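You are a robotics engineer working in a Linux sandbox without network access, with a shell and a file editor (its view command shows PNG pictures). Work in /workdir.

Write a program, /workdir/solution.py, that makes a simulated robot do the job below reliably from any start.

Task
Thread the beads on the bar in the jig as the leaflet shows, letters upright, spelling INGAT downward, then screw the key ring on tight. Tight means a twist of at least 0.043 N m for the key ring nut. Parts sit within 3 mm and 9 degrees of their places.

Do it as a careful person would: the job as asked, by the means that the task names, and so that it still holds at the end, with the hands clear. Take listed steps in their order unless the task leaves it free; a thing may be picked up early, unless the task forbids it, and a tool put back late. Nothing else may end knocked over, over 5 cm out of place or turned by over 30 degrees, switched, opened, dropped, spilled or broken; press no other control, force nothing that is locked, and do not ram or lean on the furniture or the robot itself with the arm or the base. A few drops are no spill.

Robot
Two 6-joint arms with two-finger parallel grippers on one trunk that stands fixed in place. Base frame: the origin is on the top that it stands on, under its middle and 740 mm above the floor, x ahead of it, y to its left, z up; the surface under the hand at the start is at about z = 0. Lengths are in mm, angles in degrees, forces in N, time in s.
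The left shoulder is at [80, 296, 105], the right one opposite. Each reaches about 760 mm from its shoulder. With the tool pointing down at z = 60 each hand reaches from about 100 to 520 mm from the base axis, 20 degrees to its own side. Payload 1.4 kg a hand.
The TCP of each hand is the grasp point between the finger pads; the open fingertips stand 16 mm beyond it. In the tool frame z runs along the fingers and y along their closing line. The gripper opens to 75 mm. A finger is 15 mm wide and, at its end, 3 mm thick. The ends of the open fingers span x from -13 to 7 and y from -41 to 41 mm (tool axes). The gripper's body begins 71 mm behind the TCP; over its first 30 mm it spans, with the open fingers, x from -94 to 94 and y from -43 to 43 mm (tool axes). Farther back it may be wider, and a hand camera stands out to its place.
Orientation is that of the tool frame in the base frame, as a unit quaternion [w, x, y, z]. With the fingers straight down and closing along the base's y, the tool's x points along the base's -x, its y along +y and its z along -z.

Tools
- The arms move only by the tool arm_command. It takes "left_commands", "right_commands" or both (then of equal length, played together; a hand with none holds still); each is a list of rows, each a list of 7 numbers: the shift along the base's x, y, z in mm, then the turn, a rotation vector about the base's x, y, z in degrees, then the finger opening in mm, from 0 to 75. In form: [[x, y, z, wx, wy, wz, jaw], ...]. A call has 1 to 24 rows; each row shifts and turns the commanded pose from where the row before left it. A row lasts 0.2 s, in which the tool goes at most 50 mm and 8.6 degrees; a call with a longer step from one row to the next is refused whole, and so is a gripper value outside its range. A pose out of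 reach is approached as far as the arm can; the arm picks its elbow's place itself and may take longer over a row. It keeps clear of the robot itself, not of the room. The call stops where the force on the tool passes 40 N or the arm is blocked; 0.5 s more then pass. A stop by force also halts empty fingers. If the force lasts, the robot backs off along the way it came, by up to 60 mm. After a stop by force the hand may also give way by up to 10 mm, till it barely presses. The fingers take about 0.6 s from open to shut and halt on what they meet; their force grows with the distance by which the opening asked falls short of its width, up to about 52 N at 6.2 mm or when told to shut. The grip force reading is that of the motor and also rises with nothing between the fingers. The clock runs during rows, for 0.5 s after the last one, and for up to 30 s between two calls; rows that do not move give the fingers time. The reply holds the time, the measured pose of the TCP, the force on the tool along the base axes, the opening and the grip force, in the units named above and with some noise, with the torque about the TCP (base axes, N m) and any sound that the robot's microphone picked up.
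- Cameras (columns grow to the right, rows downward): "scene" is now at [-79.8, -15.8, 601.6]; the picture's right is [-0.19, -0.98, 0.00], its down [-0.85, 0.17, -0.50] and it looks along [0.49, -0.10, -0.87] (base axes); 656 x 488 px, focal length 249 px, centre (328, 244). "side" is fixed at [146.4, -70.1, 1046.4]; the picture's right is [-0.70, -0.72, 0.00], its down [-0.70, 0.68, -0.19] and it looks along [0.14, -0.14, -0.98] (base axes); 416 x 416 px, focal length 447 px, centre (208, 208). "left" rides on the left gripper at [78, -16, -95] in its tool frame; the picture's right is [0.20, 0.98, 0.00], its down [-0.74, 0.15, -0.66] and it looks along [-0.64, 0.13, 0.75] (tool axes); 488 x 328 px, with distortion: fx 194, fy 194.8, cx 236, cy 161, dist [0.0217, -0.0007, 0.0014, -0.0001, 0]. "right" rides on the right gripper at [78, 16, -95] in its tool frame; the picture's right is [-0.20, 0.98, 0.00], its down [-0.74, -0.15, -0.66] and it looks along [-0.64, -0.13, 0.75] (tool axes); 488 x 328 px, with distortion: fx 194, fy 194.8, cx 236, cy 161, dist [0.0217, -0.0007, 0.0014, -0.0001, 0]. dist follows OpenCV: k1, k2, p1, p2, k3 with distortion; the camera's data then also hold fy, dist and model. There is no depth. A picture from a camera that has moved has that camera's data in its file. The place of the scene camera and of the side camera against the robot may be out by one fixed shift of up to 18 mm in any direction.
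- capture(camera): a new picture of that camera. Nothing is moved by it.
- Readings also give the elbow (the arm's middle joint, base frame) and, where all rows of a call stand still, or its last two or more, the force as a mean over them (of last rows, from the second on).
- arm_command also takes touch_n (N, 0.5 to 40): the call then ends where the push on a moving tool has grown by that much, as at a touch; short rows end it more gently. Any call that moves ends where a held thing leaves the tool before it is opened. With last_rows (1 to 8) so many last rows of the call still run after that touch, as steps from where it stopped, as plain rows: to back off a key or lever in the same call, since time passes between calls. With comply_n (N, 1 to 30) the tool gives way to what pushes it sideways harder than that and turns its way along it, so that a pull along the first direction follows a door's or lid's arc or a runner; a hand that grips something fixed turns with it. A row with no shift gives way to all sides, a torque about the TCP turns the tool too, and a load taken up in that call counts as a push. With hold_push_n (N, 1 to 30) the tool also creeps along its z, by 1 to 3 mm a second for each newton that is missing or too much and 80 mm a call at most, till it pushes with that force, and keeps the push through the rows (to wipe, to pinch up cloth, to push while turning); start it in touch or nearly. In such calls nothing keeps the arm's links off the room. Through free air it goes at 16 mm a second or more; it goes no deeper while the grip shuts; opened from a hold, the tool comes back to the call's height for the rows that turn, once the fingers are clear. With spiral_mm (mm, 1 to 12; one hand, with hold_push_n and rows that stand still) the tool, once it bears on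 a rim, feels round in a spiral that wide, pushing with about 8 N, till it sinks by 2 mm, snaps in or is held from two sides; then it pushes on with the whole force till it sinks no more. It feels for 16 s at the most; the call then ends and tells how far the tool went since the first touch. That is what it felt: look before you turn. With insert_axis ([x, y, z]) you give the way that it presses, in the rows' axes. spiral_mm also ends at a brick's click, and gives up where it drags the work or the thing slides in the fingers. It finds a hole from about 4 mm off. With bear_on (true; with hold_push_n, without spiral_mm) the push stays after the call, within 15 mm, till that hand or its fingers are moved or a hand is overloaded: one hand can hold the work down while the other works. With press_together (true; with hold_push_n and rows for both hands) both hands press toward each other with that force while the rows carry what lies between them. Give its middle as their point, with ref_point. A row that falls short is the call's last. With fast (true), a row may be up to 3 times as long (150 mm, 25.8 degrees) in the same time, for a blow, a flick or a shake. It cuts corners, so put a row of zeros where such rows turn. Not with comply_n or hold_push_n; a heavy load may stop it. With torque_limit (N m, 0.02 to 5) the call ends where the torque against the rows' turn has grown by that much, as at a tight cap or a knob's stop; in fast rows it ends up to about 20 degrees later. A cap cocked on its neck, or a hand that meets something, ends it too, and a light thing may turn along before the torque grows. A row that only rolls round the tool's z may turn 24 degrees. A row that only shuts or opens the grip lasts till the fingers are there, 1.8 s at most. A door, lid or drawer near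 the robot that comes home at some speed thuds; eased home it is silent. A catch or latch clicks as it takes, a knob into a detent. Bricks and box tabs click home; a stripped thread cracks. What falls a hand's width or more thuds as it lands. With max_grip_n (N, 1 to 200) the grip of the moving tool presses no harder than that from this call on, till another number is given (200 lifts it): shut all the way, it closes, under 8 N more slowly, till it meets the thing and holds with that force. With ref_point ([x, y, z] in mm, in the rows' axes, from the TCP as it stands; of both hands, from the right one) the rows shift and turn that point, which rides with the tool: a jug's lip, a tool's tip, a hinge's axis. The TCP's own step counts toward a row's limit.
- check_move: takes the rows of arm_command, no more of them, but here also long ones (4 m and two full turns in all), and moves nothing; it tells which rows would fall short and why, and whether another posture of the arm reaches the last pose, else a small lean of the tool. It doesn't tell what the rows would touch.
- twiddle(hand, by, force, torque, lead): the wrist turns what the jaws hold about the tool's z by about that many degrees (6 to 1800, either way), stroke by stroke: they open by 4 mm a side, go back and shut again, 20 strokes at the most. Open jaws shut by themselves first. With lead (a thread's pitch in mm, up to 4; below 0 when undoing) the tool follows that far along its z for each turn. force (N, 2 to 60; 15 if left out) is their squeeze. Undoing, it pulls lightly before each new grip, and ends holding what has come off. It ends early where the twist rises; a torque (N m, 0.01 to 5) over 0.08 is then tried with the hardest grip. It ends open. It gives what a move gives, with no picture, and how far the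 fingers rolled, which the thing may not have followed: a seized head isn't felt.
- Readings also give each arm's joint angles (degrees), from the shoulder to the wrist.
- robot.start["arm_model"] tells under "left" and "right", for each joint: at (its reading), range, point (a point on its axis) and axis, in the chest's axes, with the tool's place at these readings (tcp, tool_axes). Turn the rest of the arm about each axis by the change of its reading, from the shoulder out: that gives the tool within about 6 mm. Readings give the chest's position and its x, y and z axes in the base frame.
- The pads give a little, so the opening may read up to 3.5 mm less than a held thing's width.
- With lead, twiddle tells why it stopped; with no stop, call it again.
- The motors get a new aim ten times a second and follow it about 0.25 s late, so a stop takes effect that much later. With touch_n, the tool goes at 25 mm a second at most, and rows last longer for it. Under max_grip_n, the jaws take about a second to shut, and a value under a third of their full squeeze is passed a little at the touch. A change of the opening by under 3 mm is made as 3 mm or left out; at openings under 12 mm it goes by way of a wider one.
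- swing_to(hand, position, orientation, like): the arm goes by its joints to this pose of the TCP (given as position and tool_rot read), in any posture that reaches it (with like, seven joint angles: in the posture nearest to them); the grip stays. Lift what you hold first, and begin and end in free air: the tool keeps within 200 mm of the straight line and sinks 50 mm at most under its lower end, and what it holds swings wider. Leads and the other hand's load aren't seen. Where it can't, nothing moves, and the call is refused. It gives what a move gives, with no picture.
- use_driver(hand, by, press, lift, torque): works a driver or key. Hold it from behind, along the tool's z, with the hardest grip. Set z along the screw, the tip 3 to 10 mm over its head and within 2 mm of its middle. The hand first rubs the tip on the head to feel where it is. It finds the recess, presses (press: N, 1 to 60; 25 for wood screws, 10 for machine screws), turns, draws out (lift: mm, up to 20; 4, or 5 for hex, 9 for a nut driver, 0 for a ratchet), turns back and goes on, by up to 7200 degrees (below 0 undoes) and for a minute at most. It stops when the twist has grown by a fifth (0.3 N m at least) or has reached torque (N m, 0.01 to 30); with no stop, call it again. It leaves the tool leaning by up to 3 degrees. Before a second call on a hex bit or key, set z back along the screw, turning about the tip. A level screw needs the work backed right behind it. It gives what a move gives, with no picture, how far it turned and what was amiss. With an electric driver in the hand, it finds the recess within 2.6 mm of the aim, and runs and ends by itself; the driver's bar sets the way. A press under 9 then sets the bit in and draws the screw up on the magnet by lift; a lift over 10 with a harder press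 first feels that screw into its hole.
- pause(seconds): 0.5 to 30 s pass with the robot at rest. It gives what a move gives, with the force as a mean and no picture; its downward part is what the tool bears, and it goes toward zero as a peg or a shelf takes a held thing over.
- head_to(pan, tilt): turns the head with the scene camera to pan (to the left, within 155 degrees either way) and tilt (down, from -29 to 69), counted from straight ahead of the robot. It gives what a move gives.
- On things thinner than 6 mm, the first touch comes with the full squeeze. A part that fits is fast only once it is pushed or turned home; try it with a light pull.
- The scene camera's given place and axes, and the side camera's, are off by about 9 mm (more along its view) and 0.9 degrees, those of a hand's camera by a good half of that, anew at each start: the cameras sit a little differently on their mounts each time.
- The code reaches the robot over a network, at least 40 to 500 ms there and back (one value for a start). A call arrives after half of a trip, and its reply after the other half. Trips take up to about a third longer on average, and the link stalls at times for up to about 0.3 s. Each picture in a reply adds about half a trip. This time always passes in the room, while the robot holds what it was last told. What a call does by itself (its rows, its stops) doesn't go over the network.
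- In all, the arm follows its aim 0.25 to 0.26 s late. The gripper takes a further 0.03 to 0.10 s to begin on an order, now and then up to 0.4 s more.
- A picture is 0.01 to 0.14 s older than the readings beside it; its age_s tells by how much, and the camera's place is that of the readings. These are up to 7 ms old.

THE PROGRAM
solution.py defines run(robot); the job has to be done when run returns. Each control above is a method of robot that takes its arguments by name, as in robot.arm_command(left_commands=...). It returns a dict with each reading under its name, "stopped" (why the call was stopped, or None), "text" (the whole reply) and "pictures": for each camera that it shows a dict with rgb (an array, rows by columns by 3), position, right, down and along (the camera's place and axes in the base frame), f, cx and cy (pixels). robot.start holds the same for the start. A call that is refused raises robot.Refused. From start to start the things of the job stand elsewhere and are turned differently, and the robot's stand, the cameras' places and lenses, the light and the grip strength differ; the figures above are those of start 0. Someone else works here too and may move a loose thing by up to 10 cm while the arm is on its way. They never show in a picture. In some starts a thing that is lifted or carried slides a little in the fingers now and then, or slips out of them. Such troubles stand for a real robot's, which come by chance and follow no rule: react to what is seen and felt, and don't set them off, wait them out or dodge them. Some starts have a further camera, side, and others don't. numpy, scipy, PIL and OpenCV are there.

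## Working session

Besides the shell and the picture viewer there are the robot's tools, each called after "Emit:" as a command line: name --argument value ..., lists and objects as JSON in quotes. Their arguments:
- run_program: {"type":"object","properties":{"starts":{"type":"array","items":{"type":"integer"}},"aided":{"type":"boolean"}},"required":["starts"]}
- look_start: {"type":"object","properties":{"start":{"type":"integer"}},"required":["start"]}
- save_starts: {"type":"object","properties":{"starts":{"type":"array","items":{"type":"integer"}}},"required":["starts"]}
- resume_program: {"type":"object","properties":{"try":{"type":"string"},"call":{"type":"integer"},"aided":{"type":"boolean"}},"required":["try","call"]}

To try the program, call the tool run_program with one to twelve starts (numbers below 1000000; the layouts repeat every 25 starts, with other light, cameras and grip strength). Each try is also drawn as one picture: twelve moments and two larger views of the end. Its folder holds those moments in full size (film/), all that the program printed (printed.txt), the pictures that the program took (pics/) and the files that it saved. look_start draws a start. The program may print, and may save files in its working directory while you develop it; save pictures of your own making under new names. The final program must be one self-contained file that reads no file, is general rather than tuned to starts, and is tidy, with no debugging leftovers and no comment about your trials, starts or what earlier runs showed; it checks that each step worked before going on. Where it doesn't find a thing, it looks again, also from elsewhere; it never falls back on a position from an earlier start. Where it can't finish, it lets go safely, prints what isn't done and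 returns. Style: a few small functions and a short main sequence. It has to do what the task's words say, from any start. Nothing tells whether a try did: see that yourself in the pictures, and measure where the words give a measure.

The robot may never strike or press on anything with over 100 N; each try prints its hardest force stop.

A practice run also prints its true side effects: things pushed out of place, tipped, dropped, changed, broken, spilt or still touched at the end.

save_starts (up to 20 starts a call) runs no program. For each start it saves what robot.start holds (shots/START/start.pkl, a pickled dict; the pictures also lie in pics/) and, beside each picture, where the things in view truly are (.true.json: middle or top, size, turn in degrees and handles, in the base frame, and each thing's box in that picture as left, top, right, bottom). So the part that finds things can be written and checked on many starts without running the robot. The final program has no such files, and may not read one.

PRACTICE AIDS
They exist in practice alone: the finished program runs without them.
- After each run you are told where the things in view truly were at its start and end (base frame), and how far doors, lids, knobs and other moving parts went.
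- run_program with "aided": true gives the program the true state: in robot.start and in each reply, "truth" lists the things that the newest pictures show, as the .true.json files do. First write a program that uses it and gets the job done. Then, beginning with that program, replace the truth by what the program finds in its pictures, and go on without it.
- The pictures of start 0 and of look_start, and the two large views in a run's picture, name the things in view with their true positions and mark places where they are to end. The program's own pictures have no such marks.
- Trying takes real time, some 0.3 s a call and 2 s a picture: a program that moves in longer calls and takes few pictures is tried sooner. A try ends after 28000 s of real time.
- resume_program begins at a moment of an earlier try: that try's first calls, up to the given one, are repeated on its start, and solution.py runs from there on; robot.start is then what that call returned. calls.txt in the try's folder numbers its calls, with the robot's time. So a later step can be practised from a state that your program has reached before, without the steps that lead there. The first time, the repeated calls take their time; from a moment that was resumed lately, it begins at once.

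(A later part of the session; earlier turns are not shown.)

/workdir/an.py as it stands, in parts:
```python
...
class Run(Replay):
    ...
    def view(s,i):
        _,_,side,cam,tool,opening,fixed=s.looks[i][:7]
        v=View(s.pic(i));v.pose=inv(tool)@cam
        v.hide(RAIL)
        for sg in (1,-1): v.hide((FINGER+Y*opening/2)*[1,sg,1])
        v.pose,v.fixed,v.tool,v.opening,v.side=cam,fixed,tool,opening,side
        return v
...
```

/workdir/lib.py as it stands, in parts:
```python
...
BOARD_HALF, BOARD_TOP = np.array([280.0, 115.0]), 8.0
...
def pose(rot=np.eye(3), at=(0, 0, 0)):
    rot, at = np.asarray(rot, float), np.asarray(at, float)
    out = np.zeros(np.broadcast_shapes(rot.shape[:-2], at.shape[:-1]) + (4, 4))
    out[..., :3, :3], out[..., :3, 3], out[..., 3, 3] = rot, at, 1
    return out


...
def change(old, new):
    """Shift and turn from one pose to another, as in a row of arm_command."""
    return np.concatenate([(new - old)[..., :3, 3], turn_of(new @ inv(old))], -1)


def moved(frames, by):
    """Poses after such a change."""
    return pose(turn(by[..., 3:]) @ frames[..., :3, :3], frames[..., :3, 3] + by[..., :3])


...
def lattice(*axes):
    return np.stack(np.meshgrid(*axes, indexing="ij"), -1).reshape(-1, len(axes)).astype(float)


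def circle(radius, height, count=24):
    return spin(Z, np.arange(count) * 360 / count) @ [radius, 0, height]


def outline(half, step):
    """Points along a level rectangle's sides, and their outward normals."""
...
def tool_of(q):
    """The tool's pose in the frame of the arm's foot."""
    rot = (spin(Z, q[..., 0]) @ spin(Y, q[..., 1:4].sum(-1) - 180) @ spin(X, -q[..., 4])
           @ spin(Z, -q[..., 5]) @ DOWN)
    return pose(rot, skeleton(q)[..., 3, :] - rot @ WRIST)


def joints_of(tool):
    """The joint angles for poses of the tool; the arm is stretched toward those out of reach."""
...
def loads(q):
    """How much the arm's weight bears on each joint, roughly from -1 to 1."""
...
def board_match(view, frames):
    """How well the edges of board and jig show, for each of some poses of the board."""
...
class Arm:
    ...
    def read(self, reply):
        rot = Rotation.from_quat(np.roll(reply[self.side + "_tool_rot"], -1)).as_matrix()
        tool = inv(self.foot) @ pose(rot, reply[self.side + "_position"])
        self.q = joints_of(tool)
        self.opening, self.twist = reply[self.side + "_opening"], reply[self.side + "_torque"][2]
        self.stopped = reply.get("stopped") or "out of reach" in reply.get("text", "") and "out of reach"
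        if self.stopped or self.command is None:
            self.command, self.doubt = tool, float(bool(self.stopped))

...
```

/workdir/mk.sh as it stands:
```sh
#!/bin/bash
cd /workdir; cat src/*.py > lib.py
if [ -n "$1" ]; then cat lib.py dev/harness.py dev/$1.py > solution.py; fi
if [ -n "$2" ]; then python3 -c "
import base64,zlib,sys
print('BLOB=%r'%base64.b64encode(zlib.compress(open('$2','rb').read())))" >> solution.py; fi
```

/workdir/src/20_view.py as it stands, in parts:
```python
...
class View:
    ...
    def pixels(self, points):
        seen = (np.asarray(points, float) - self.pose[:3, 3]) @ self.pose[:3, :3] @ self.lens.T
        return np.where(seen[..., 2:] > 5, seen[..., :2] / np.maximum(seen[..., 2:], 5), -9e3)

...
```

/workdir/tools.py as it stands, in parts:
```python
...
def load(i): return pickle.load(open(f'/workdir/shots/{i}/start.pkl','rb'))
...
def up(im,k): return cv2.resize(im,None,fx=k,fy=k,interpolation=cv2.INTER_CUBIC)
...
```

View /workdir/tmp/m.png

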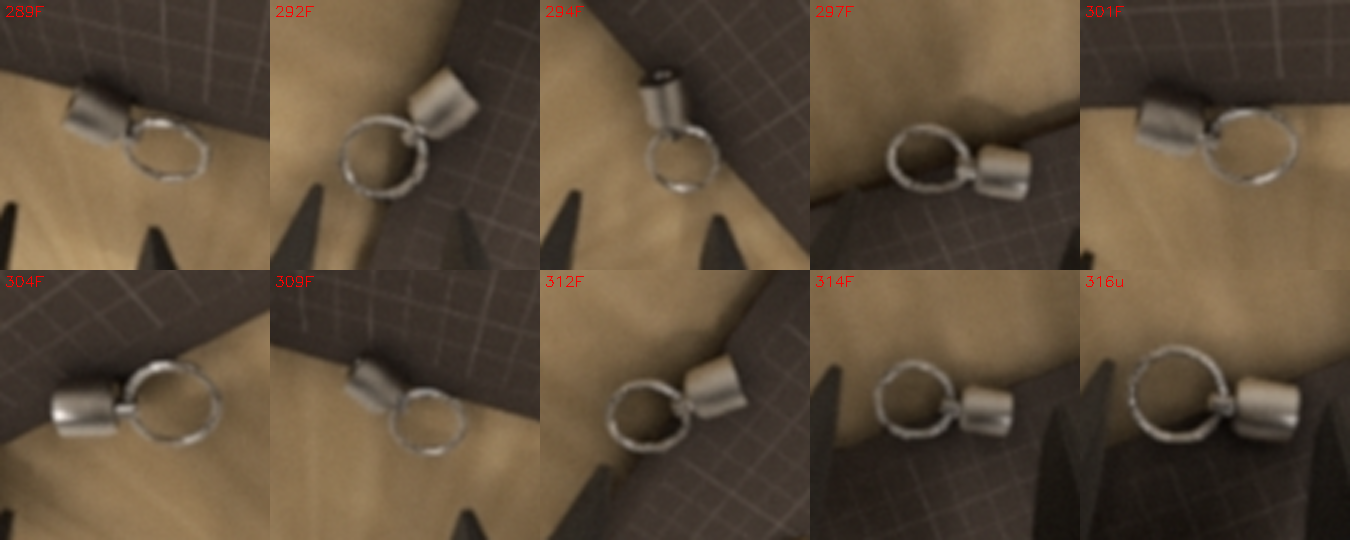

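```bash
cd /workdir && export OMP_NUM_THREADS=1 && cat src/20_view.py; cat > x13.py <<'E'
from an import *
R=Run(sys.argv[1]);ims=[]
for i in map(int,sys.argv[2:]):
    v=R.view(i);im=up(v.rgb.astype(np.uint8),2).copy()
    for p in v.pixels(np.c_[outline(BOARD_HALF,8)[0][:,:2],np.full(len(outline(BOARD_HALF,8)[0]),8)]):
        if np.isfinite(p).all() and abs(p).max()<2000: cv2.circle(im,tuple(np.int32(p*2+.5)),1,(255,0,0),-1)
    ims.append(im)
cv2.imwrite('tmp/m.png',np.hstack(ims)[...,::-1])
E
python3 x13.py 065_start516 297 314
```

```text
# ---------------------------------------------------------------- pictures

class View:
    """A picture without distortion, and the pose of its camera."""

    def __init__(self, picture):
        self.lens = np.array([[picture["f"], 0, picture["cx"]],
                              [0, picture.get("fy", picture["f"]), picture["cy"]], [0, 0, 1.0]])
        rgb = picture["rgb"].astype(np.float32)
        if picture.get("dist") is not None:
            maps = cv2.initUndistortRectifyMap(self.lens, np.array(picture["dist"], float), None,
                                               self.lens, rgb.shape[1::-1], cv2.CV_32F)
            rgb = cv2.remap(rgb, *maps, cv2.INTER_CUBIC, borderMode=cv2.BORDER_REPLICATE)
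        self.rgb = np.clip(rgb, 0, 255)
        self.grey = np.log(self.rgb.mean(2) + 8)
        self.hidden = np.zeros(self.grey.shape, bool)
        axes = np.array([picture["right"], picture["down"], picture["along"]]).T
        self.pose = pose(Rotation.from_matrix(axes).as_matrix(), picture["position"])

    def pixels(self, points):
        seen = (np.asarray(points, float) - self.pose[:3, 3]) @ self.pose[:3, :3] @ self.lens.T
        return np.where(seen[..., 2:] > 5, seen[..., :2] / np.maximum(seen[..., 2:], 5), -9e3)

    def rays(self, pixels):
        """Directions in the camera's own axes."""
        pixels = np.asarray(pixels, float)
        return np.concatenate([pixels, np.ones_like(pixels[..., :1])], -1) @ inv(self.lens).T

    def on_level(self, pixels, height):
        way = self.rays(pixels) @ self.pose[:3, :3].T
        return self.pose[:3, 3] + way * (height - self.pose[2, 3]) / np.minimum(way[..., 2:], -1e-3)

    def hide(self, corners):
        self.hidden = self.hidden | self.covered(corners)

    def covered(self, corners):
        """The pixels that a convex body covers, as far as it lies before the camera."""
        local = apply(inv(self.pose), corners)
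        front, back = local[local[:, 2] > 10], local[local[:, 2] <= 10]
        share = (front[:, None, 2:] - 10) / (front[:, None, 2:] - back[:, 2:])
        local = np.vstack([front, (front[:, None] + share * (back - front[:, None])).reshape(-1, 3)])
        mask = np.zeros(self.grey.shape, np.uint8)
        if len(local):
            hull = cv2.convexHull(np.round(self.pixels(apply(self.pose, local)) * 8).astype(np.int32))
            cv2.fillConvexPoly(mask, hull, 1, shift=3)
        return mask > 0

    def sample(self, image, points):
        """The values of an image at points in space; NaN outside of the picture."""
        where = self.pixels(points).astype(np.float32)
        flat = np.resize(where.reshape(-1, 2), (-(-where.size // 2000), 1000, 2))
        values = cv2.remap(image, flat, None, cv2.INTER_LINEAR, borderValue=(np.nan,) * 4)
        return values.reshape(-1, *image.shape[2:])[:where.size // 2].reshape(
            where.shape[:-1] + image.shape[2:])


def board_match(view, frames):
    """How well the edges of board and jig show, for each of some poses of the board."""
    image = np.where(view.hidden, np.nan, view.grey)

    def grey(points):
        return view.sample(image, apply(frames, points))

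    edge, out = outline(BOARD_HALF, 5)
    around = np.fmax(grey(edge + 4 * out + BOARD_TOP * Z), grey(edge + 4 * out))
    score = np.nansum(np.clip(around - grey(edge - 4 * out + BOARD_TOP * Z), 0, 0.6), 1)
    edge, out = outline(JIG_HALF, 2.5)
    edge = edge + [*BAR, JIG_TOP]
    return score + np.nansum(np.clip(grey(edge - 4 * out) - grey(edge + 4 * out), 0, 0.6), 1)


def find_board(view):
    """The board's pose in the frame of the scene view, and how well it shows there."""
    step = 5.0
    xs, ys = span(-200, 900, step), span(-800, 800, step)
    top = view.sample(view.grey, lattice(xs, ys, [BOARD_TOP]).reshape(len(xs), len(ys), 3))
    middle = np.nanmean(np.nanpercentile(top, [15, 85]))
    bright = np.nan_to_num(np.clip((top - middle) / 0.3, -1, 1))
    cells = lattice(*[span(-340, 340, step)] * 2, [0])
    best = (-np.inf,)
    for yaw in range(0, 180, 3):
        gap = (np.abs(cells @ turn(Z * yaw))[:, :2] - BOARD_HALF).max(1)
        kernel = 1.0 * ((gap > 0) & (gap < 25)) - 0.4 * (gap < 0)
        match = cv2.filter2D(bright, -1, kernel.reshape(137, 137), borderType=cv2.BORDER_CONSTANT)
        i, j = np.unravel_index(match.argmax(), match.shape)
        best = max(best, (match[i, j], xs[i], ys[j], yaw))
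    _, x, y, yaw = best
    yaw += 180 * (turn(Z * yaw)[:2, 1] @ [x, y] < 0)
    found = np.array([x, y, 0, yaw])
    for reach in (12, 6, 3, 1.5):
        tries = found + lattice(*[np.linspace(-reach, reach, 5)] * 3, np.linspace(-1, 1, 5) * reach / 5)
        score = board_match(view, pose(spin(Z, tries[:, 3]), tries[:, :3]))
        found = tries[np.argsort(score)[-5:]].mean(0)
    return pose(turn(Z * found[3]), found[:3]), score.max()


def find_leaflet(view):
    """The pose of the middle of the leaflet's front edge; the view is in the board's frame."""
    blue = np.log(view.rgb[..., 2] + 8) - np.log(view.rgb[..., 0] + 8)
    up = np.array([0, LEAFLET_DEPTH, LEAFLET_HEIGHT])
    way = up / norm(up)
    foot = np.outer(span(-200, 200, 8), X)
    side = np.outer(span(0.05, 0.95, 0.03), up)
    edge = np.vstack([foot, foot + up, side + LEAFLET_HALF * X, side - LEAFLET_HALF * X])
    out = np.repeat([-way, way, X, -X], [len(foot), len(foot), len(side), len(side)], 0)

    def match(tries):
        rots = spin(Z, -tries[:, 2])
        inner, outer = ((edge + s * out) @ rots + (tries * [1, 1, 0])[:, None] for s in (-4, 4))
        paper = view.sample(blue, inner) - view.sample(blue, outer)
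        light = view.sample(view.grey, inner) - view.sample(view.grey, outer)
        return np.nansum(np.clip(paper, 0, 0.2) + np.clip(light, 0, 0.15), 1)

    tries = lattice(span(-200, 200, 8), span(125, 260, 5), span(-15, 15, 1.5))
    found = tries[np.concatenate([match(part) for part in np.array_split(tries, 20)]).argmax()]
    tries = found + lattice(span(-8, 8, 2), span(-5, 5, 1), span(-1.5, 1.5, 0.5))
    x, y, yaw = tries[np.argsort(match(tries))[-10:]].mean(0)
    return pose(turn(Z * yaw), (x, y, 0))


def grid_points(view):
    """Points on thin bright lines: their pixels, the lines' normals, strength and ground."""
    smooth = cv2.GaussianBlur(view.grey, (0, 0), 1.1)
    gx, gy, xx, yy, xy = (cv2.Sobel(smooth, -1, a, b, scale=(a + b) / 8)
                          for a, b in ((1, 0), (0, 1), (2, 0), (0, 2), (1, 1)))
    spread = np.hypot((xx - yy) / 2, xy)
    strength = spread - (xx + yy) / 2
    angle = np.arctan2(-2 * xy, yy - xx) / 2
    normal = np.dstack([np.cos(angle), np.sin(angle)])
    offset = (gx * normal[..., 0] + gy * normal[..., 1]) / np.maximum(strength, 1e-6)
    ground = cv2.medianBlur(view.grey, 5)
    flat = cv2.morphologyEx(ground, cv2.MORPH_GRADIENT, np.ones((7, 7), np.uint8)) < 0.35
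    good = flat & (abs(offset) < 0.55) & (strength > 0.005) & (spread > 0.3 * strength)
    good[:3] = good[view.hidden] = good[:, :3] = good[:, -3:] = False
    pixels = np.argwhere(good)[:, ::-1] + offset[good, None] * normal[good]
    return pixels, normal[good], strength[good], ground[good]


class GridFit:
    """Fits a view's pose to the board's 10 mm grid, from one patch outward."""
    ORIGIN = np.array([0.0, 5.0, BOARD_TOP])

    def __init__(self, view):
        pixels, normal, strength, ground = grid_points(view)
        self.start = shifted(view.pose, -self.ORIGIN)
        rays, places = view.rays(pixels), view.on_level(pixels, BOARD_TOP)
        across = np.c_[normal, -(normal * rays[:, :2]).sum(1)] @ view.pose[:3, :3].T
        slant = np.arctan2(abs(across[:, 1]), abs(across[:, 0])) - np.pi / 4
        depth = (places - view.pose[:3, 3]) @ view.pose[:3, 2]
        good = ((abs(places[:, :2]) < BOARD_HALF + 12).all(1) & (abs(slant) > 0.35)
                & (depth ** 2 < 3 * view.lens[0, 0] * self.start[2, 3]))
        if good.sum() < 200:
            raise Trouble("no grid in view")
        good &= ground < np.percentile(ground[good], 30) + 0.5
        good &= strength >= np.sort(strength[good])[-3000:][0]
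        self.rays, self.places = rays[good], (places[good] - self.ORIGIN)[:, :2]
        self.axis = (slant[good] > 0).astype(int)
        self.weight = np.minimum(strength[good] / np.percentile(strength[good], 75), 1) ** 2

    def step(self, camera, weight, scale, lines=None):
        way, index = self.rays @ camera[:3, :3].T, (np.arange(len(self.axis)), self.axis)
        reach = -way * camera[2, 3] / way[:, 2:]
        place = (reach + camera[:3, 3])[index]
        self.miss = (place + 5) % 10 - 5 if lines is None else place - lines
        slope = np.eye(3)[self.axis]
        slope[:, 2] = -way[index] / way[:, 2]
        jac = np.c_[slope, np.radians(np.cross(reach, slope))]
        weighted = jac.T * weight / (1 + (self.miss / scale) ** 2) ** 2
        self.firmness = weighted @ jac + np.diag([0.001] * 3 + [0.03] * 3)
        return moved(camera, -np.linalg.solve(self.firmness, weighted @ self.miss))

    def grow(self, seed):
        far = norm(self.places - seed, axis=1)
        lines, weight = np.zeros(len(far)), self.weight * (far < 30)
        for axis in (0, 1):
            some = (self.axis == axis) & (far < 30)
            waves = lattice(*[np.linspace(-0.024, 0.024, 17)] * 2) + np.eye(2)[axis] / 10
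            phases = waves @ (self.places[some] - seed).T
            sums = np.exp(2j * np.pi * phases) @ self.weight[some]
            count = phases[abs(sums).argmax()] - np.angle(sums[abs(sums).argmax()]) / 2 / np.pi
            lines[some] = 10 * (np.round(count) + np.round(seed[axis] / 10))
            weight[some] *= abs(count - np.round(count)) < 0.2
        camera = self.start
        for scale in (100, 100, 2):
            camera = self.step(camera, weight, scale, lines)
        for radius, scale in itertools.product((35, 45, 60, 80, 110, 150, 220, 600, 600), (1.5, 0.8)):
            camera = self.step(camera, self.weight * (far < radius), scale)
        hits = np.bincount(self.axis, self.weight * np.cos(self.miss * np.pi / 5), 2)
        return camera, (hits / (np.bincount(self.axis, self.weight, 2) + 10)).min()

    def solve(self, doubt):
        """The camera's pose, but for whole cells of the grid. The less expected, the better it has to fit."""
        seeds = self.places[::max(1, len(self.places) // 60)]
        near = norm(self.places - seeds[:, None], axis=2) < 30
        rich = np.minimum(near @ (self.weight * self.axis), near @ (self.weight * (1 - self.axis)))
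        for _ in range(4):
            seed = seeds[rich.argmax()]
            rich[norm(seeds - seed, axis=1) < 30] = -1
            camera, score = self.grow(seed)
            if score > 0.7 + min(0.2 * norm(change(self.start, camera)[3:]) / doubt, 0.17):
                cells = np.round((camera - self.start)[:2, 3] / 10)
                return shifted(camera, self.ORIGIN - [*cells * 10, 0])
        raise Trouble("the grid does not fit")


def fix_on_grid(view, doubt):
    """Sets the view's true pose, which lies about doubt mm from the present one.

    Gives the matrix that weighs an error of this pose, as a shift and a turn.
    """
    fit = GridFit(view)
    guess, view.pose = view.pose, fit.solve(doubt)
    shifts = 10 * lattice(*[span(-1, 1, 1 / (1 + doubt // 4))] * 2, [0]) * (1 + doubt // 4)
    score = board_match(view, pose(at=-shifts))
    score -= (norm(shifts + (view.pose - guess)[:3, 3] * [1, 1, 0], axis=1) / doubt) ** 2 / 2
    view.pose = shifted(view.pose, shifts[score.argmax()])
    miss = change(guess, view.pose)
    if score.max() - np.sort(score)[-2] < 3 or max(abs(miss[2]), 2 * norm(miss[3:])) > 4 * doubt:
        view.pose = guess
        raise Trouble("the grid leaves the camera's place in doubt")
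    return np.linalg.cholesky(inv(inv(fit.firmness) + np.diag([0.4] * 3 + [0.13] * 3) ** 2)).T


def find_fingertips(brightest):
    """The pixels of the open fingers' two tips, in the brightest of many grey pictures."""
    smooth = cv2.resize(brightest, None, fx=4, fy=4, interpolation=cv2.INTER_CUBIC)
    tips = []
    for left, right in ((150, 236), (236, 330)):
        patch = np.exp(smooth[400:800, 4 * left:4 * right])
        dark, bright = np.percentile(patch[-80:], 10), np.percentile(patch[:200], 20)
        labels = cv2.connectedComponents((patch < (dark + bright) / 2).astype(np.uint8))[1]
        rows, columns = np.nonzero(labels == np.bincount(labels[-1])[1:].argmax() + 1)
        end = rows < rows.min() + 8
        tips.append((np.array([columns[end].mean() + 4 * left, rows[end].mean() + 400]) - 1.5) / 4)
    return np.array(tips)
```

View /workdir/tmp/m.png

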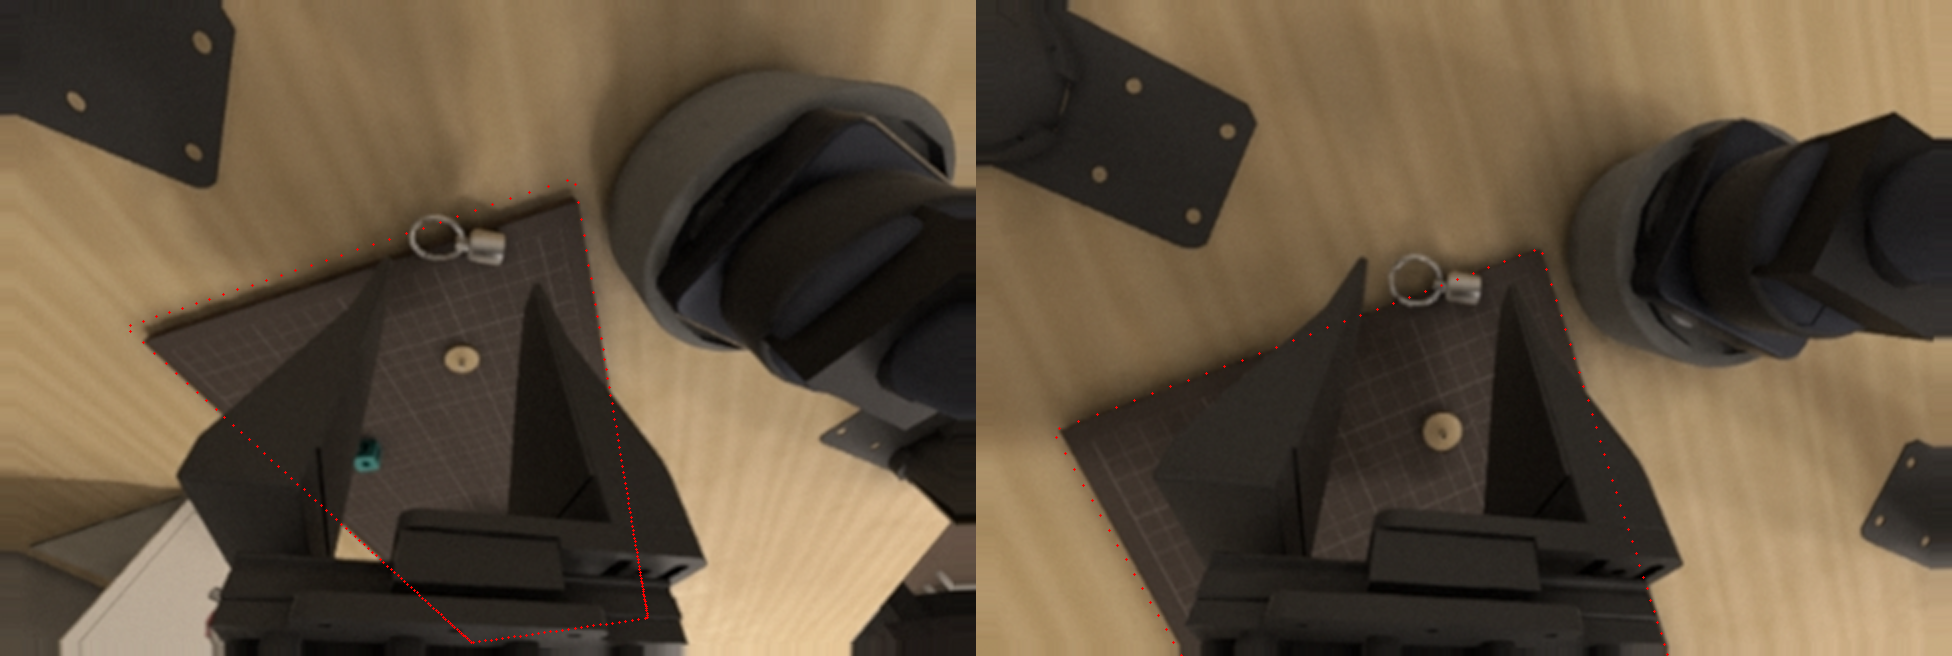

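```bash
cd /workdir && export OMP_NUM_THREADS=1 && cat > x14.py <<'E'
import pickle,glob,sys
from lib import *
np.set_printoptions(precision=1,suppress=True,linewidth=220)
def meas(r,s):
    rot=Rotation.from_quat(np.roll(r[s+"_tool_rot"],-1)).as_matrix()
    return pose(rot,r[s+"_position"])
tot=0;allres=[]
for f in sorted(glob.glob('runs/0[4-9]*/log.pkl')):
    if int(f[5:8])<int(sys.argv[1]): continue
    try: log,notes=pickle.load(open(f,'rb'))
    except Exception as e: continue
    last={};at=[]
    for i,x in enumerate(log):
        for s in ('left','right'):
            if s+'_position' in x[2]: last[s]=x[2]
        at.append(dict(last))
    for s in ('left','right'):
        foot=pose(at=(60,300 if s=='left' else -300,0))
        L=[n for n in notes if n[1]=='look' and n[6] and n[2]==s]
        if len(L)<20: continue
        q=joints_of(np.array([inv(foot)@meas(at[n[0]][s],s) for n in L]));cam=np.array([n[3] for n in L])
        mount=inv(L[-1][4])@L[-1][3];stand0=L[-1][4]@inv(tool_of(q[-1]))
        def model(x):
            stand,off,sag,m=x.reshape(4,6)
            return moved(stand0,stand)@tool_of(q+off+sag*loads(q))@mount@moved(np.eye(4),m)
        S=np.array([[100,100,100,9,9,9],[5,1,1,5,3,5],[1]*6,[5,5,10,1,1,1]]).ravel()
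        x=least_squares(lambda x:np.r_[(change(model(x),cam)/[1.5,1.5,1.5,.4,.4,.4]).ravel(),x/S],np.zeros(24),loss='soft_l1').x
        r=change(model(x),cam);tot+=len(L);allres.append(r)
        for n,e,qq in zip(L,r,q):
            if abs(e[:2]).max()>5: print(f[5:-8],s[0],n[0],e,qq)
a=np.vstack(allres);print(tot,np.percentile(abs(a),[50,90,99],axis=0))
E
python3 x14.py 43
```

```text
044_start141 l 60 [ 0.7  5.7  0.  -0.1 -0.1  0.2] [ -1.6  26.2  86.3  57.9   8.5 -32.8]
044_start141 l 123 [ 1.4  6.   0.7 -0.1 -0.   0.2] [-16.6  14.4 101.9  53.6  12.7 -28.8]
044_start141 l 149 [ 0.9  6.1 -0.5  0.1  0.1  0.2] [-12.   24.9  86.9  66.2 -11.1 -43.7]
044_start141 l 182 [ 2.7  6.7  1.1 -0.  -0.1  0.2] [-53.5 -22.9 136.3  33.3 -13.8 -45.4]
044_start141 l 184 [ 2.1  6.2  0.2 -0.1 -0.   0.3] [-63.1 -28.  149.1  11.2 -25.8 -24.5]
044_start141 l 203 [-2.1 -5.1 -0.5 -0.1 -0.1 -0.2] [-67.1   0.9 115.2  50.5 -16.   14.4]
044_start141 l 237 [-1.4 -5.7 -0.   0.   0.  -0.2] [-24.   27.9  84.8  60.3  -9.9  36.2]
044_start141 l 266 [-0.3 -5.1 -0.   0.1 -0.  -0.3] [-55.   16.8  71.5  80.5 -13.3  -4.6]
044_start141 l 269 [-0.6 -7.  -1.8  0.1  0.1 -0.3] [-39.8  50.8  47.8  65.   -7.5  47.6]
044_start141 l 273 [ 0.2 -7.1 -1.5 -0.   0.1 -0.4] [-31.   54.5  39.2  74.6  12.1  51.4]
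044_start141 l 275 [ 0.5 -6.3 -1.4  0.1  0.1 -0.4] [-31.   53.1  48.1  65.9  12.1  51.5]
044_start141 l 281 [-0.1 -6.5 -1.3  0.2  0.1 -0.2] [-31.1  52.9  49.9  64.5  11.4  51.5]
044_start141 l 285 [-1.3 -5.5  0.4  0.   0.1 -0.3] [-45.6   8.3  81.7  73.1   7.   28.1]
044_start141 l 287 [-1.5 -5.4  0.1  0.   0.1 -0.3] [-46.    8.2  83.4  71.4   7.1  27.4]
044_start141 l 297 [-0.4 -5.1  0.3 -0.  -0.  -0.3] [-45.8  15.5  73.3  77.6   4.8  15.7]
044_start141 l 299 [-2.7 -6.3 -0.3  0.1 -0.1 -0.5] [-81.9  36.1  65.9  75.5  28.4  62.3]
044_start141 l 303 [ 0.9 -5.6 -0.2  0.3  0.  -0.2] [-80.2  38.4  66.9  72.9  10.  -53.3]
044_start141 l 306 [-0.9 -6.6  0.5 -0.   0.3 -0.1] [-78.9  20.1  87.8  54.6  22.2   8.5]
044_start141 l 309 [-8.6 -3.7  0.2 -0.   0.2 -0.3] [-82.1  27.4  82.5  64.6   5.5 -97.4]
044_start141 l 312 [-7.2 -3.9  1.  -0.2  0.1 -0.3] [-78.   27.   86.7  60.8  15.5 -93.6]
044_start141 l 315 [-8.4 -3.5  0.4 -0.1  0.1 -0.2] [-82.   27.7  82.5  65.1   5.3 -97.7]
044_start141 l 317 [-8.3 -4.5 -0.4  0.   0.2 -0.4] [-82.   29.   88.   58.    5.6 -97.5]
044_start141 l 320 [-8.5 -4.6 -0.   0.1  0.  -0.4] [-82.   29.1  89.5  56.1   5.6 -97.7]
044_start141 l 325 [-2.1 -5.3 -0.   0.1 -0.2 -0.3] [-32.   23.8  89.5  67.1  -4.   50.8]
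044_start141 l 327 [-2.1 -5.2  0.4  0.1 -0.1 -0.3] [-30.2  24.6  96.   59.2  -3.9  52.9]
044_start141 l 332 [-0.8 -5.1  0.4  0.1  0.1 -0.3] [-24.6  28.8  80.4  68.7   4.8  43.6]
044_start141 l 488 [-0.7 -5.   0.3 -0.  -0.1 -0.3] [-46.5  16.6  77.5  76.5   0.4  -0.1]
045_start166 l 266 [-9.2 -0.4 -0.1 -0.1  0.1 -0.1] [-83.   25.9  85.4  64.2   5.5 -97.8]
045_start166 l 269 [-9.3 -0.1 -0.1  0.   0.   0. ] [-80.9  25.1  87.5  61.4  10.6 -96. ]
045_start166 l 272 [-9.8  1.  -0.4 -0.2  0.1  0. ] [-83.1  25.8  85.2  64.    5.2 -97.8]
045_start166 l 274 [-9.9 -0.7 -0.4 -0.   0.  -0.3] [-83.   27.4  90.5  57.    5.6 -97. ]
054_start309 r 269 [-6.3 -0.  -1.4 -0.9 -2.1 -0.4] [-30.4  47.6  54.   62.9 -14.   22.5]
054_start309 r 271 [-7.9 -3.  -6.   0.3 -0.5  0.1] [-16.5  56.8  32.9  74.9  -2.7 -41.4]
054_start316 l 299 [-10.2   0.8   0.1  -0.1  -0.    0.1] [-82.9  26.   85.   64.3   5.5 -97.5]
054_start316 l 302 [-9.7  0.7 -0.2 -0.2  0.1  0.1] [-83.2  25.9  85.1  63.8   5.8 -97.6]
054_start316 l 305 [-9.3  0.2  0.  -0.2  0.1 -0. ] [-83.   25.7  85.5  63.9   5.4 -97.6]
054_start316 l 307 [-9.6 -0.5 -0.6  0.1  0.2 -0.1] [-83.   27.3  90.7  57.2   5.5 -97.7]
054_start316 l 310 [-10.2  -0.2  -0.1  -0.    0.   -0.1] [-83.1  28.3  90.7  56.5   5.5 -97.3]
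060_start409 r 242 [-6.2 -4.5 -3.   0.1 -0.  -0.1] [-12.7  55.4  37.5  75.4   6.  -34.6]
065_start516 l 297 [-9.  -0.8  0.2 -0.2  0.2 -0.1] [-83.1  26.1  84.4  64.9   5.5 -97.9]
4829 [[0.3 0.3 0.2 0.1 0.1 0.1]
 [0.8 0.7 0.5 0.2 0.1 0.2]
 [1.5 3.8 1.  0.3 0.2 0.3]]
```

```bash
cd /workdir && export OMP_NUM_THREADS=1 && cat > x15.py <<'E'
from an import *
for run,ids in [('065_start516',[289,292,294,297,301,304,309,312,314]),('054_start316',[299,302,305,307,310]),('045_start166',[266,269,272,274])]:
    R=Run(run)
    for i in ids:
        v=R.view(i);sh=10*lattice([-1,0,1],[-1,0,1],[0])
        print(run,i,board_match(v,pose(at=-sh)).reshape(3,3)[:,1],board_match(v,pose(at=-sh)).reshape(3,3)[1])
E
python3 x15.py
```

```text
065_start516 289 [ 4.1 26.3  5. ] [22.7 26.3 26.7]
065_start516 292 [36.2 47.2 30.9] [15.9 47.2 14.5]
065_start516 294 [23.9 46.7 19.4] [26.4 46.7 26. ]
065_start516 297 [16.3 35.9 20.3] [23.6 35.9 24. ]
065_start516 301 [ 4.8 26.3  3.5] [23.1 26.3 26.7]
065_start516 304 [11.1 22.1  8.3] [14.4 22.1 19.3]
065_start516 309 [10.3 34.3  6.7] [27.2 34.3 26.8]
065_start516 312 [80.3 83.8 75.4] [ 9.6 83.8 19.8]
065_start516 314 [10.   9.3  5.3] [5.8 9.3 6.6]
054_start316 299 [17.8 38.9 22.5] [24.1 38.9 25.2]
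054_start316 302 [16.6 37.8 21.3] [24.1 37.8 25.1]
054_start316 305 [17.9 39.1 23. ] [24.3 39.1 25.4]
054_start316 307 [16.6 33.  19.8] [21.2 33.  22.7]
054_start316 310 [16.1 33.4 19.9] [22.2 33.4 23.5]
045_start166 266 [15.9 36.2 21.4] [23.6 36.2 24.5]
045_start166 269 [13.7 30.4 18.7] [20.  30.4 20.7]
045_start166 272 [16.4 36.5 22.1] [23.5 36.5 24.2]
045_start166 274 [13.5 27.5 16.7] [18.3 27.5 19.5]
```

```bash
cd /workdir; export OMP_NUM_THREADS=1; [ -d src_old15 ] || cp -r src src_old15; ./mk.sh; cp lib.py solution.py; python3 lint.py; wc -l solution.py; ls; cat src/20_view*
```

```text
once: []
attrs never read set()
undefined {'trouble'}
1676 lines; >120: [] >110: 20
blank runs []
1675 solution.py
a1.py
a2.py
a3.py
a4.py
a5.py
a6.py
an.py
b1.py
b2.py
b3.py
b4.py
b5.py
b6.py
b7.py
d1.py
dev
ds.py
ds2.py
e1.py
e2.py
ed.py
f1.py
f2.py
f3.py
g1.py
g10.py
g11.py
g12.py
g13.py
g2.py
g3.py
g4.py
g5.py
g6.py
g7.py
g8.py
g9.py
h1.py
h2.py
h3.py
h4.py
h5.py
h6.py
k1.py
l1.py
l2.py
l3.py
l4.py
l5.py
l6.py
l7.py
lib.py
lint.py
mk.sh
n1.py
n10.py
n2.py
n3.py
n4.py
n5.py
n6.py
n7.py
n8.py
n9.py
p1.py
p2.py
p3.py
p4.py
p5.py
p6.py
pics
rep.py
runs
s1.py
s2.py
s3.py
s4.py
s5.py
s6.py
sc.py
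sc2.py
sc3.py
sc4.py
shots
solution.py
src
src_old1
src_old10
src_old11
src_old12
src_old13
src_old14
src_old15
src_old2
src_old3
src_old4
src_old5
src_old6
src_old7
src_old8
src_old9
stack.py
start0
t1.py
t10.py
t11.py
t12.py
t13.py
t14.py
t15.py
t16.py
t2.py
t20.py
t21.py
t22.py
t23.py
t24.py
t25.py
t26.py
t27.py
t28.py
t3.py
t30.py
t31.py
t32.py
t33.py
t34.py
t35.py
t36.py
t37.py
t38.py
t39.py
t4.py
t40.py
t41.py
t5.py
t6.py
t7.py
t8.py
t9.py
tmp
tools.py
u1.py
u10.py
u11.py
u12.py
u13.py
u14.py
u15.py
u16.py
u17.py
u18.py
u19.py
u2.py
u20.py
u21.py
u22.py
u3.py
u4.py
u5.py
u6.py
u7.py
u8.py
u9.py
un.py
v1.py
v10.py
v11.py
v2.py
v3.py
v4.py
v5.py
v6.py
v7.py
v8.py
v9.py
w1.py
w2.py
w3.py
x1.py
x10.py
x11.py
x12.py
x13.py
x14.py
x15.py
x2.py
x3.py
x4.py
x5.py
x6.py
x7.py
x8.py
x9.py
# ---------------------------------------------------------------- pictures

class View:
    """A picture without distortion, and the pose of its camera."""

    def __init__(self, picture):
        self.lens = np.array([[picture["f"], 0, picture["cx"]],
                              [0, picture.get("fy", picture["f"]), picture["cy"]], [0, 0, 1.0]])
        rgb = picture["rgb"].astype(np.float32)
        if picture.get("dist") is not None:
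            maps = cv2.initUndistortRectifyMap(self.lens, np.array(picture["dist"], float), None,
                                               self.lens, rgb.shape[1::-1], cv2.CV_32F)
            rgb = cv2.remap(rgb, *maps, cv2.INTER_CUBIC, borderMode=cv2.BORDER_REPLICATE)
        self.rgb = np.clip(rgb, 0, 255)
        self.grey = np.log(self.rgb.mean(2) + 8)
        self.hidden = np.zeros(self.grey.shape, bool)
        axes = np.array([picture["right"], picture["down"], picture["along"]]).T
        self.pose = pose(Rotation.from_matrix(axes).as_matrix(), picture["position"])

    def pixels(self, points):
        seen = (np.asarray(points, float) - self.pose[:3, 3]) @ self.pose[:3, :3] @ self.lens.T
        return np.where(seen[..., 2:] > 5, seen[..., :2] / np.maximum(seen[..., 2:], 5), -9e3)

    def rays(self, pixels):
        """Directions in the camera's own axes."""
        pixels = np.asarray(pixels, float)
        return np.concatenate([pixels, np.ones_like(pixels[..., :1])], -1) @ inv(self.lens).T

    def on_level(self, pixels, height):
        way = self.rays(pixels) @ self.pose[:3, :3].T
        return self.pose[:3, 3] + way * (height - self.pose[2, 3]) / np.minimum(way[..., 2:], -1e-3)

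    def hide(self, corners):
        self.hidden = self.hidden | self.covered(corners)

    def covered(self, corners):
        """The pixels that a convex body covers, as far as it lies before the camera."""
        local = apply(inv(self.pose), corners)
        front, back = local[local[:, 2] > 10], local[local[:, 2] <= 10]
        share = (front[:, None, 2:] - 10) / (front[:, None, 2:] - back[:, 2:])
        local = np.vstack([front, (front[:, None] + share * (back - front[:, None])).reshape(-1, 3)])
        mask = np.zeros(self.grey.shape, np.uint8)
        if len(local):
            hull = cv2.convexHull(np.round(self.pixels(apply(self.pose, local)) * 8).astype(np.int32))
            cv2.fillConvexPoly(mask, hull, 1, shift=3)
        return mask > 0

    def sample(self, image, points):
        """The values of an image at points in space; NaN outside of the picture."""
        where = self.pixels(points).astype(np.float32)
        flat = np.resize(where.reshape(-1, 2), (-(-where.size // 2000), 1000, 2))
        values = cv2.remap(image, flat, None, cv2.INTER_LINEAR, borderValue=(np.nan,) * 4)
        return values.reshape(-1, *image.shape[2:])[:where.size // 2].reshape(
            where.shape[:-1] + image.shape[2:])


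def board_match(view, frames):
    """How well the edges of board and jig show, for each of some poses of the board."""
    image = np.where(view.hidden, np.nan, view.grey)

    def grey(points):
        return view.sample(image, apply(frames, points))

    edge, out = outline(BOARD_HALF, 5)
    around = np.fmax(grey(edge + 4 * out + BOARD_TOP * Z), grey(edge + 4 * out))
    score = np.nansum(np.clip(around - grey(edge - 4 * out + BOARD_TOP * Z), 0, 0.6), 1)
    edge, out = outline(JIG_HALF, 2.5)
    edge = edge + [*BAR, JIG_TOP]
    return score + np.nansum(np.clip(grey(edge - 4 * out) - grey(edge + 4 * out), 0, 0.6), 1)


def find_board(view):
    """The board's pose in the frame of the scene view, and how well it shows there."""
    step = 5.0
    xs, ys = span(-200, 900, step), span(-800, 800, step)
    top = view.sample(view.grey, lattice(xs, ys, [BOARD_TOP]).reshape(len(xs), len(ys), 3))
    middle = np.nanmean(np.nanpercentile(top, [15, 85]))
    bright = np.nan_to_num(np.clip((top - middle) / 0.3, -1, 1))
    cells = lattice(*[span(-340, 340, step)] * 2, [0])
    best = (-np.inf,)
    for yaw in range(0, 180, 3):
        gap = (np.abs(cells @ turn(Z * yaw))[:, :2] - BOARD_HALF).max(1)
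        kernel = 1.0 * ((gap > 0) & (gap < 25)) - 0.4 * (gap < 0)
        match = cv2.filter2D(bright, -1, kernel.reshape(137, 137), borderType=cv2.BORDER_CONSTANT)
        i, j = np.unravel_index(match.argmax(), match.shape)
        best = max(best, (match[i, j], xs[i], ys[j], yaw))
    _, x, y, yaw = best
    yaw += 180 * (turn(Z * yaw)[:2, 1] @ [x, y] < 0)
    found = np.array([x, y, 0, yaw])
    for reach in (12, 6, 3, 1.5):
        tries = found + lattice(*[np.linspace(-reach, reach, 5)] * 3, np.linspace(-1, 1, 5) * reach / 5)
        score = board_match(view, pose(spin(Z, tries[:, 3]), tries[:, :3]))
        found = tries[np.argsort(score)[-5:]].mean(0)
    return pose(turn(Z * found[3]), found[:3]), score.max()


def find_leaflet(view):
    """The pose of the middle of the leaflet's front edge; the view is in the board's frame."""
    blue = np.log(view.rgb[..., 2] + 8) - np.log(view.rgb[..., 0] + 8)
    up = np.array([0, LEAFLET_DEPTH, LEAFLET_HEIGHT])
    way = up / norm(up)
    foot = np.outer(span(-200, 200, 8), X)
    side = np.outer(span(0.05, 0.95, 0.03), up)
    edge = np.vstack([foot, foot + up, side + LEAFLET_HALF * X, side - LEAFLET_HALF * X])
    out = np.repeat([-way, way, X, -X], [len(foot), len(foot), len(side), len(side)], 0)

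    def match(tries):
        rots = spin(Z, -tries[:, 2])
        inner, outer = ((edge + s * out) @ rots + (tries * [1, 1, 0])[:, None] for s in (-4, 4))
        paper = view.sample(blue, inner) - view.sample(blue, outer)
        light = view.sample(view.grey, inner) - view.sample(view.grey, outer)
        return np.nansum(np.clip(paper, 0, 0.2) + np.clip(light, 0, 0.15), 1)

    tries = lattice(span(-200, 200, 8), span(125, 260, 5), span(-15, 15, 1.5))
    found = tries[np.concatenate([match(part) for part in np.array_split(tries, 20)]).argmax()]
    tries = found + lattice(span(-8, 8, 2), span(-5, 5, 1), span(-1.5, 1.5, 0.5))
    x, y, yaw = tries[np.argsort(match(tries))[-10:]].mean(0)
    return pose(turn(Z * yaw), (x, y, 0))


def grid_points(view):
    """Points on thin bright lines: their pixels, the lines' normals, strength and ground."""
    smooth = cv2.GaussianBlur(view.grey, (0, 0), 1.1)
    gx, gy, xx, yy, xy = (cv2.Sobel(smooth, -1, a, b, scale=(a + b) / 8)
                          for a, b in ((1, 0), (0, 1), (2, 0), (0, 2), (1, 1)))
    spread = np.hypot((xx - yy) / 2, xy)
    strength = spread - (xx + yy) / 2
    angle = np.arctan2(-2 * xy, yy - xx) / 2
    normal = np.dstack([np.cos(angle), np.sin(angle)])
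    offset = (gx * normal[..., 0] + gy * normal[..., 1]) / np.maximum(strength, 1e-6)
    ground = cv2.medianBlur(view.grey, 5)
    flat = cv2.morphologyEx(ground, cv2.MORPH_GRADIENT, np.ones((7, 7), np.uint8)) < 0.35
    good = flat & (abs(offset) < 0.55) & (strength > 0.005) & (spread > 0.3 * strength)
    good[:3] = good[view.hidden] = good[:, :3] = good[:, -3:] = False
    pixels = np.argwhere(good)[:, ::-1] + offset[good, None] * normal[good]
    return pixels, normal[good], strength[good], ground[good]


class GridFit:
    """Fits a view's pose to the board's 10 mm grid, from one patch outward."""
    ORIGIN = np.array([0.0, 5.0, BOARD_TOP])

    def __init__(self, view):
        pixels, normal, strength, ground = grid_points(view)
        self.start = shifted(view.pose, -self.ORIGIN)
        rays, places = view.rays(pixels), view.on_level(pixels, BOARD_TOP)
        across = np.c_[normal, -(normal * rays[:, :2]).sum(1)] @ view.pose[:3, :3].T
        slant = np.arctan2(abs(across[:, 1]), abs(across[:, 0])) - np.pi / 4
        depth = (places - view.pose[:3, 3]) @ view.pose[:3, 2]
        good = ((abs(places[:, :2]) < BOARD_HALF + 12).all(1) & (abs(slant) > 0.35)
                & (depth ** 2 < 3 * view.lens[0, 0] * self.start[2, 3]))
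        if good.sum() < 200:
            raise Trouble("no grid in view")
        good &= ground < np.percentile(ground[good], 30) + 0.5
        good &= strength >= np.sort(strength[good])[-3000:][0]
        self.rays, self.places = rays[good], (places[good] - self.ORIGIN)[:, :2]
        self.axis = (slant[good] > 0).astype(int)
        self.weight = np.minimum(strength[good] / np.percentile(strength[good], 75), 1) ** 2

    def step(self, camera, weight, scale, lines=None):
        way, index = self.rays @ camera[:3, :3].T, (np.arange(len(self.axis)), self.axis)
        reach = -way * camera[2, 3] / way[:, 2:]
        place = (reach + camera[:3, 3])[index]
        self.miss = (place + 5) % 10 - 5 if lines is None else place - lines
        slope = np.eye(3)[self.axis]
        slope[:, 2] = -way[index] / way[:, 2]
        jac = np.c_[slope, np.radians(np.cross(reach, slope))]
        weighted = jac.T * weight / (1 + (self.miss / scale) ** 2) ** 2
        self.firmness = weighted @ jac + np.diag([0.001] * 3 + [0.03] * 3)
        return moved(camera, -np.linalg.solve(self.firmness, weighted @ self.miss))

    def grow(self, seed):
        far = norm(self.places - seed, axis=1)
        lines, weight = np.zeros(len(far)), self.weight * (far < 30)
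        for axis in (0, 1):
            some = (self.axis == axis) & (far < 30)
            waves = lattice(*[np.linspace(-0.024, 0.024, 17)] * 2) + np.eye(2)[axis] / 10
            phases = waves @ (self.places[some] - seed).T
            sums = np.exp(2j * np.pi * phases) @ self.weight[some]
            count = phases[abs(sums).argmax()] - np.angle(sums[abs(sums).argmax()]) / 2 / np.pi
            lines[some] = 10 * (np.round(count) + np.round(seed[axis] / 10))
            weight[some] *= abs(count - np.round(count)) < 0.2
        camera = self.start
        for scale in (100, 100, 2):
            camera = self.step(camera, weight, scale, lines)
        for radius, scale in itertools.product((35, 45, 60, 80, 110, 150, 220, 600, 600), (1.5, 0.8)):
            camera = self.step(camera, self.weight * (far < radius), scale)
        hits = np.bincount(self.axis, self.weight * np.cos(self.miss * np.pi / 5), 2)
        return camera, (hits / (np.bincount(self.axis, self.weight, 2) + 10)).min()

    def solve(self, doubt):
        """The camera's pose, but for whole cells of the grid. The less expected, the better it has to fit."""
        seeds = self.places[::max(1, len(self.places) // 60)]
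        near = norm(self.places - seeds[:, None], axis=2) < 30
        rich = np.minimum(near @ (self.weight * self.axis), near @ (self.weight * (1 - self.axis)))
        for _ in range(4):
            seed = seeds[rich.argmax()]
            rich[norm(seeds - seed, axis=1) < 30] = -1
            camera, score = self.grow(seed)
            if score > 0.7 + min(0.2 * norm(change(self.start, camera)[3:]) / doubt, 0.17):
                cells = np.round((camera - self.start)[:2, 3] / 10)
                return shifted(camera, self.ORIGIN - [*cells * 10, 0])
        raise Trouble("the grid does not fit")


def fix_on_grid(view, doubt):
    """Sets the view's true pose, which lies about doubt mm from the present one.

    Gives the matrix that weighs an error of this pose, as a shift and a turn.
    """
    fit = GridFit(view)
    guess, view.pose = view.pose, fit.solve(doubt)
    shifts = 10 * lattice(*[span(-1, 1, 1 / (1 + doubt // 4))] * 2, [0]) * (1 + doubt // 4)
    score = board_match(view, pose(at=-shifts))
    score -= (norm(shifts + (view.pose - guess)[:3, 3] * [1, 1, 0], axis=1) / doubt) ** 2 / 2
    view.pose = shifted(view.pose, shifts[score.argmax()])
    miss = change(guess, view.pose)
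    if score.max() - np.sort(score)[-2] < 3 or max(abs(miss[2]), 2 * norm(miss[3:])) > 4 * doubt:
        view.pose = guess
        raise Trouble("the grid leaves the camera's place in doubt")
    return np.linalg.cholesky(inv(inv(fit.firmness) + np.diag([0.4] * 3 + [0.13] * 3) ** 2)).T


def find_fingertips(brightest):
    """The pixels of the open fingers' two tips, in the brightest of many grey pictures."""
    smooth = cv2.resize(brightest, None, fx=4, fy=4, interpolation=cv2.INTER_CUBIC)
    tips = []
    for left, right in ((150, 236), (236, 330)):
        patch = np.exp(smooth[400:800, 4 * left:4 * right])
        dark, bright = np.percentile(patch[-80:], 10), np.percentile(patch[:200], 20)
        labels = cv2.connectedComponents((patch < (dark + bright) / 2).astype(np.uint8))[1]
        rows, columns = np.nonzero(labels == np.bincount(labels[-1])[1:].argmax() + 1)
        end = rows < rows.min() + 8
        tips.append((np.array([columns[end].mean() + 4 * left, rows[end].mean() + 400]) - 1.5) / 4)
    return np.array(tips)
```

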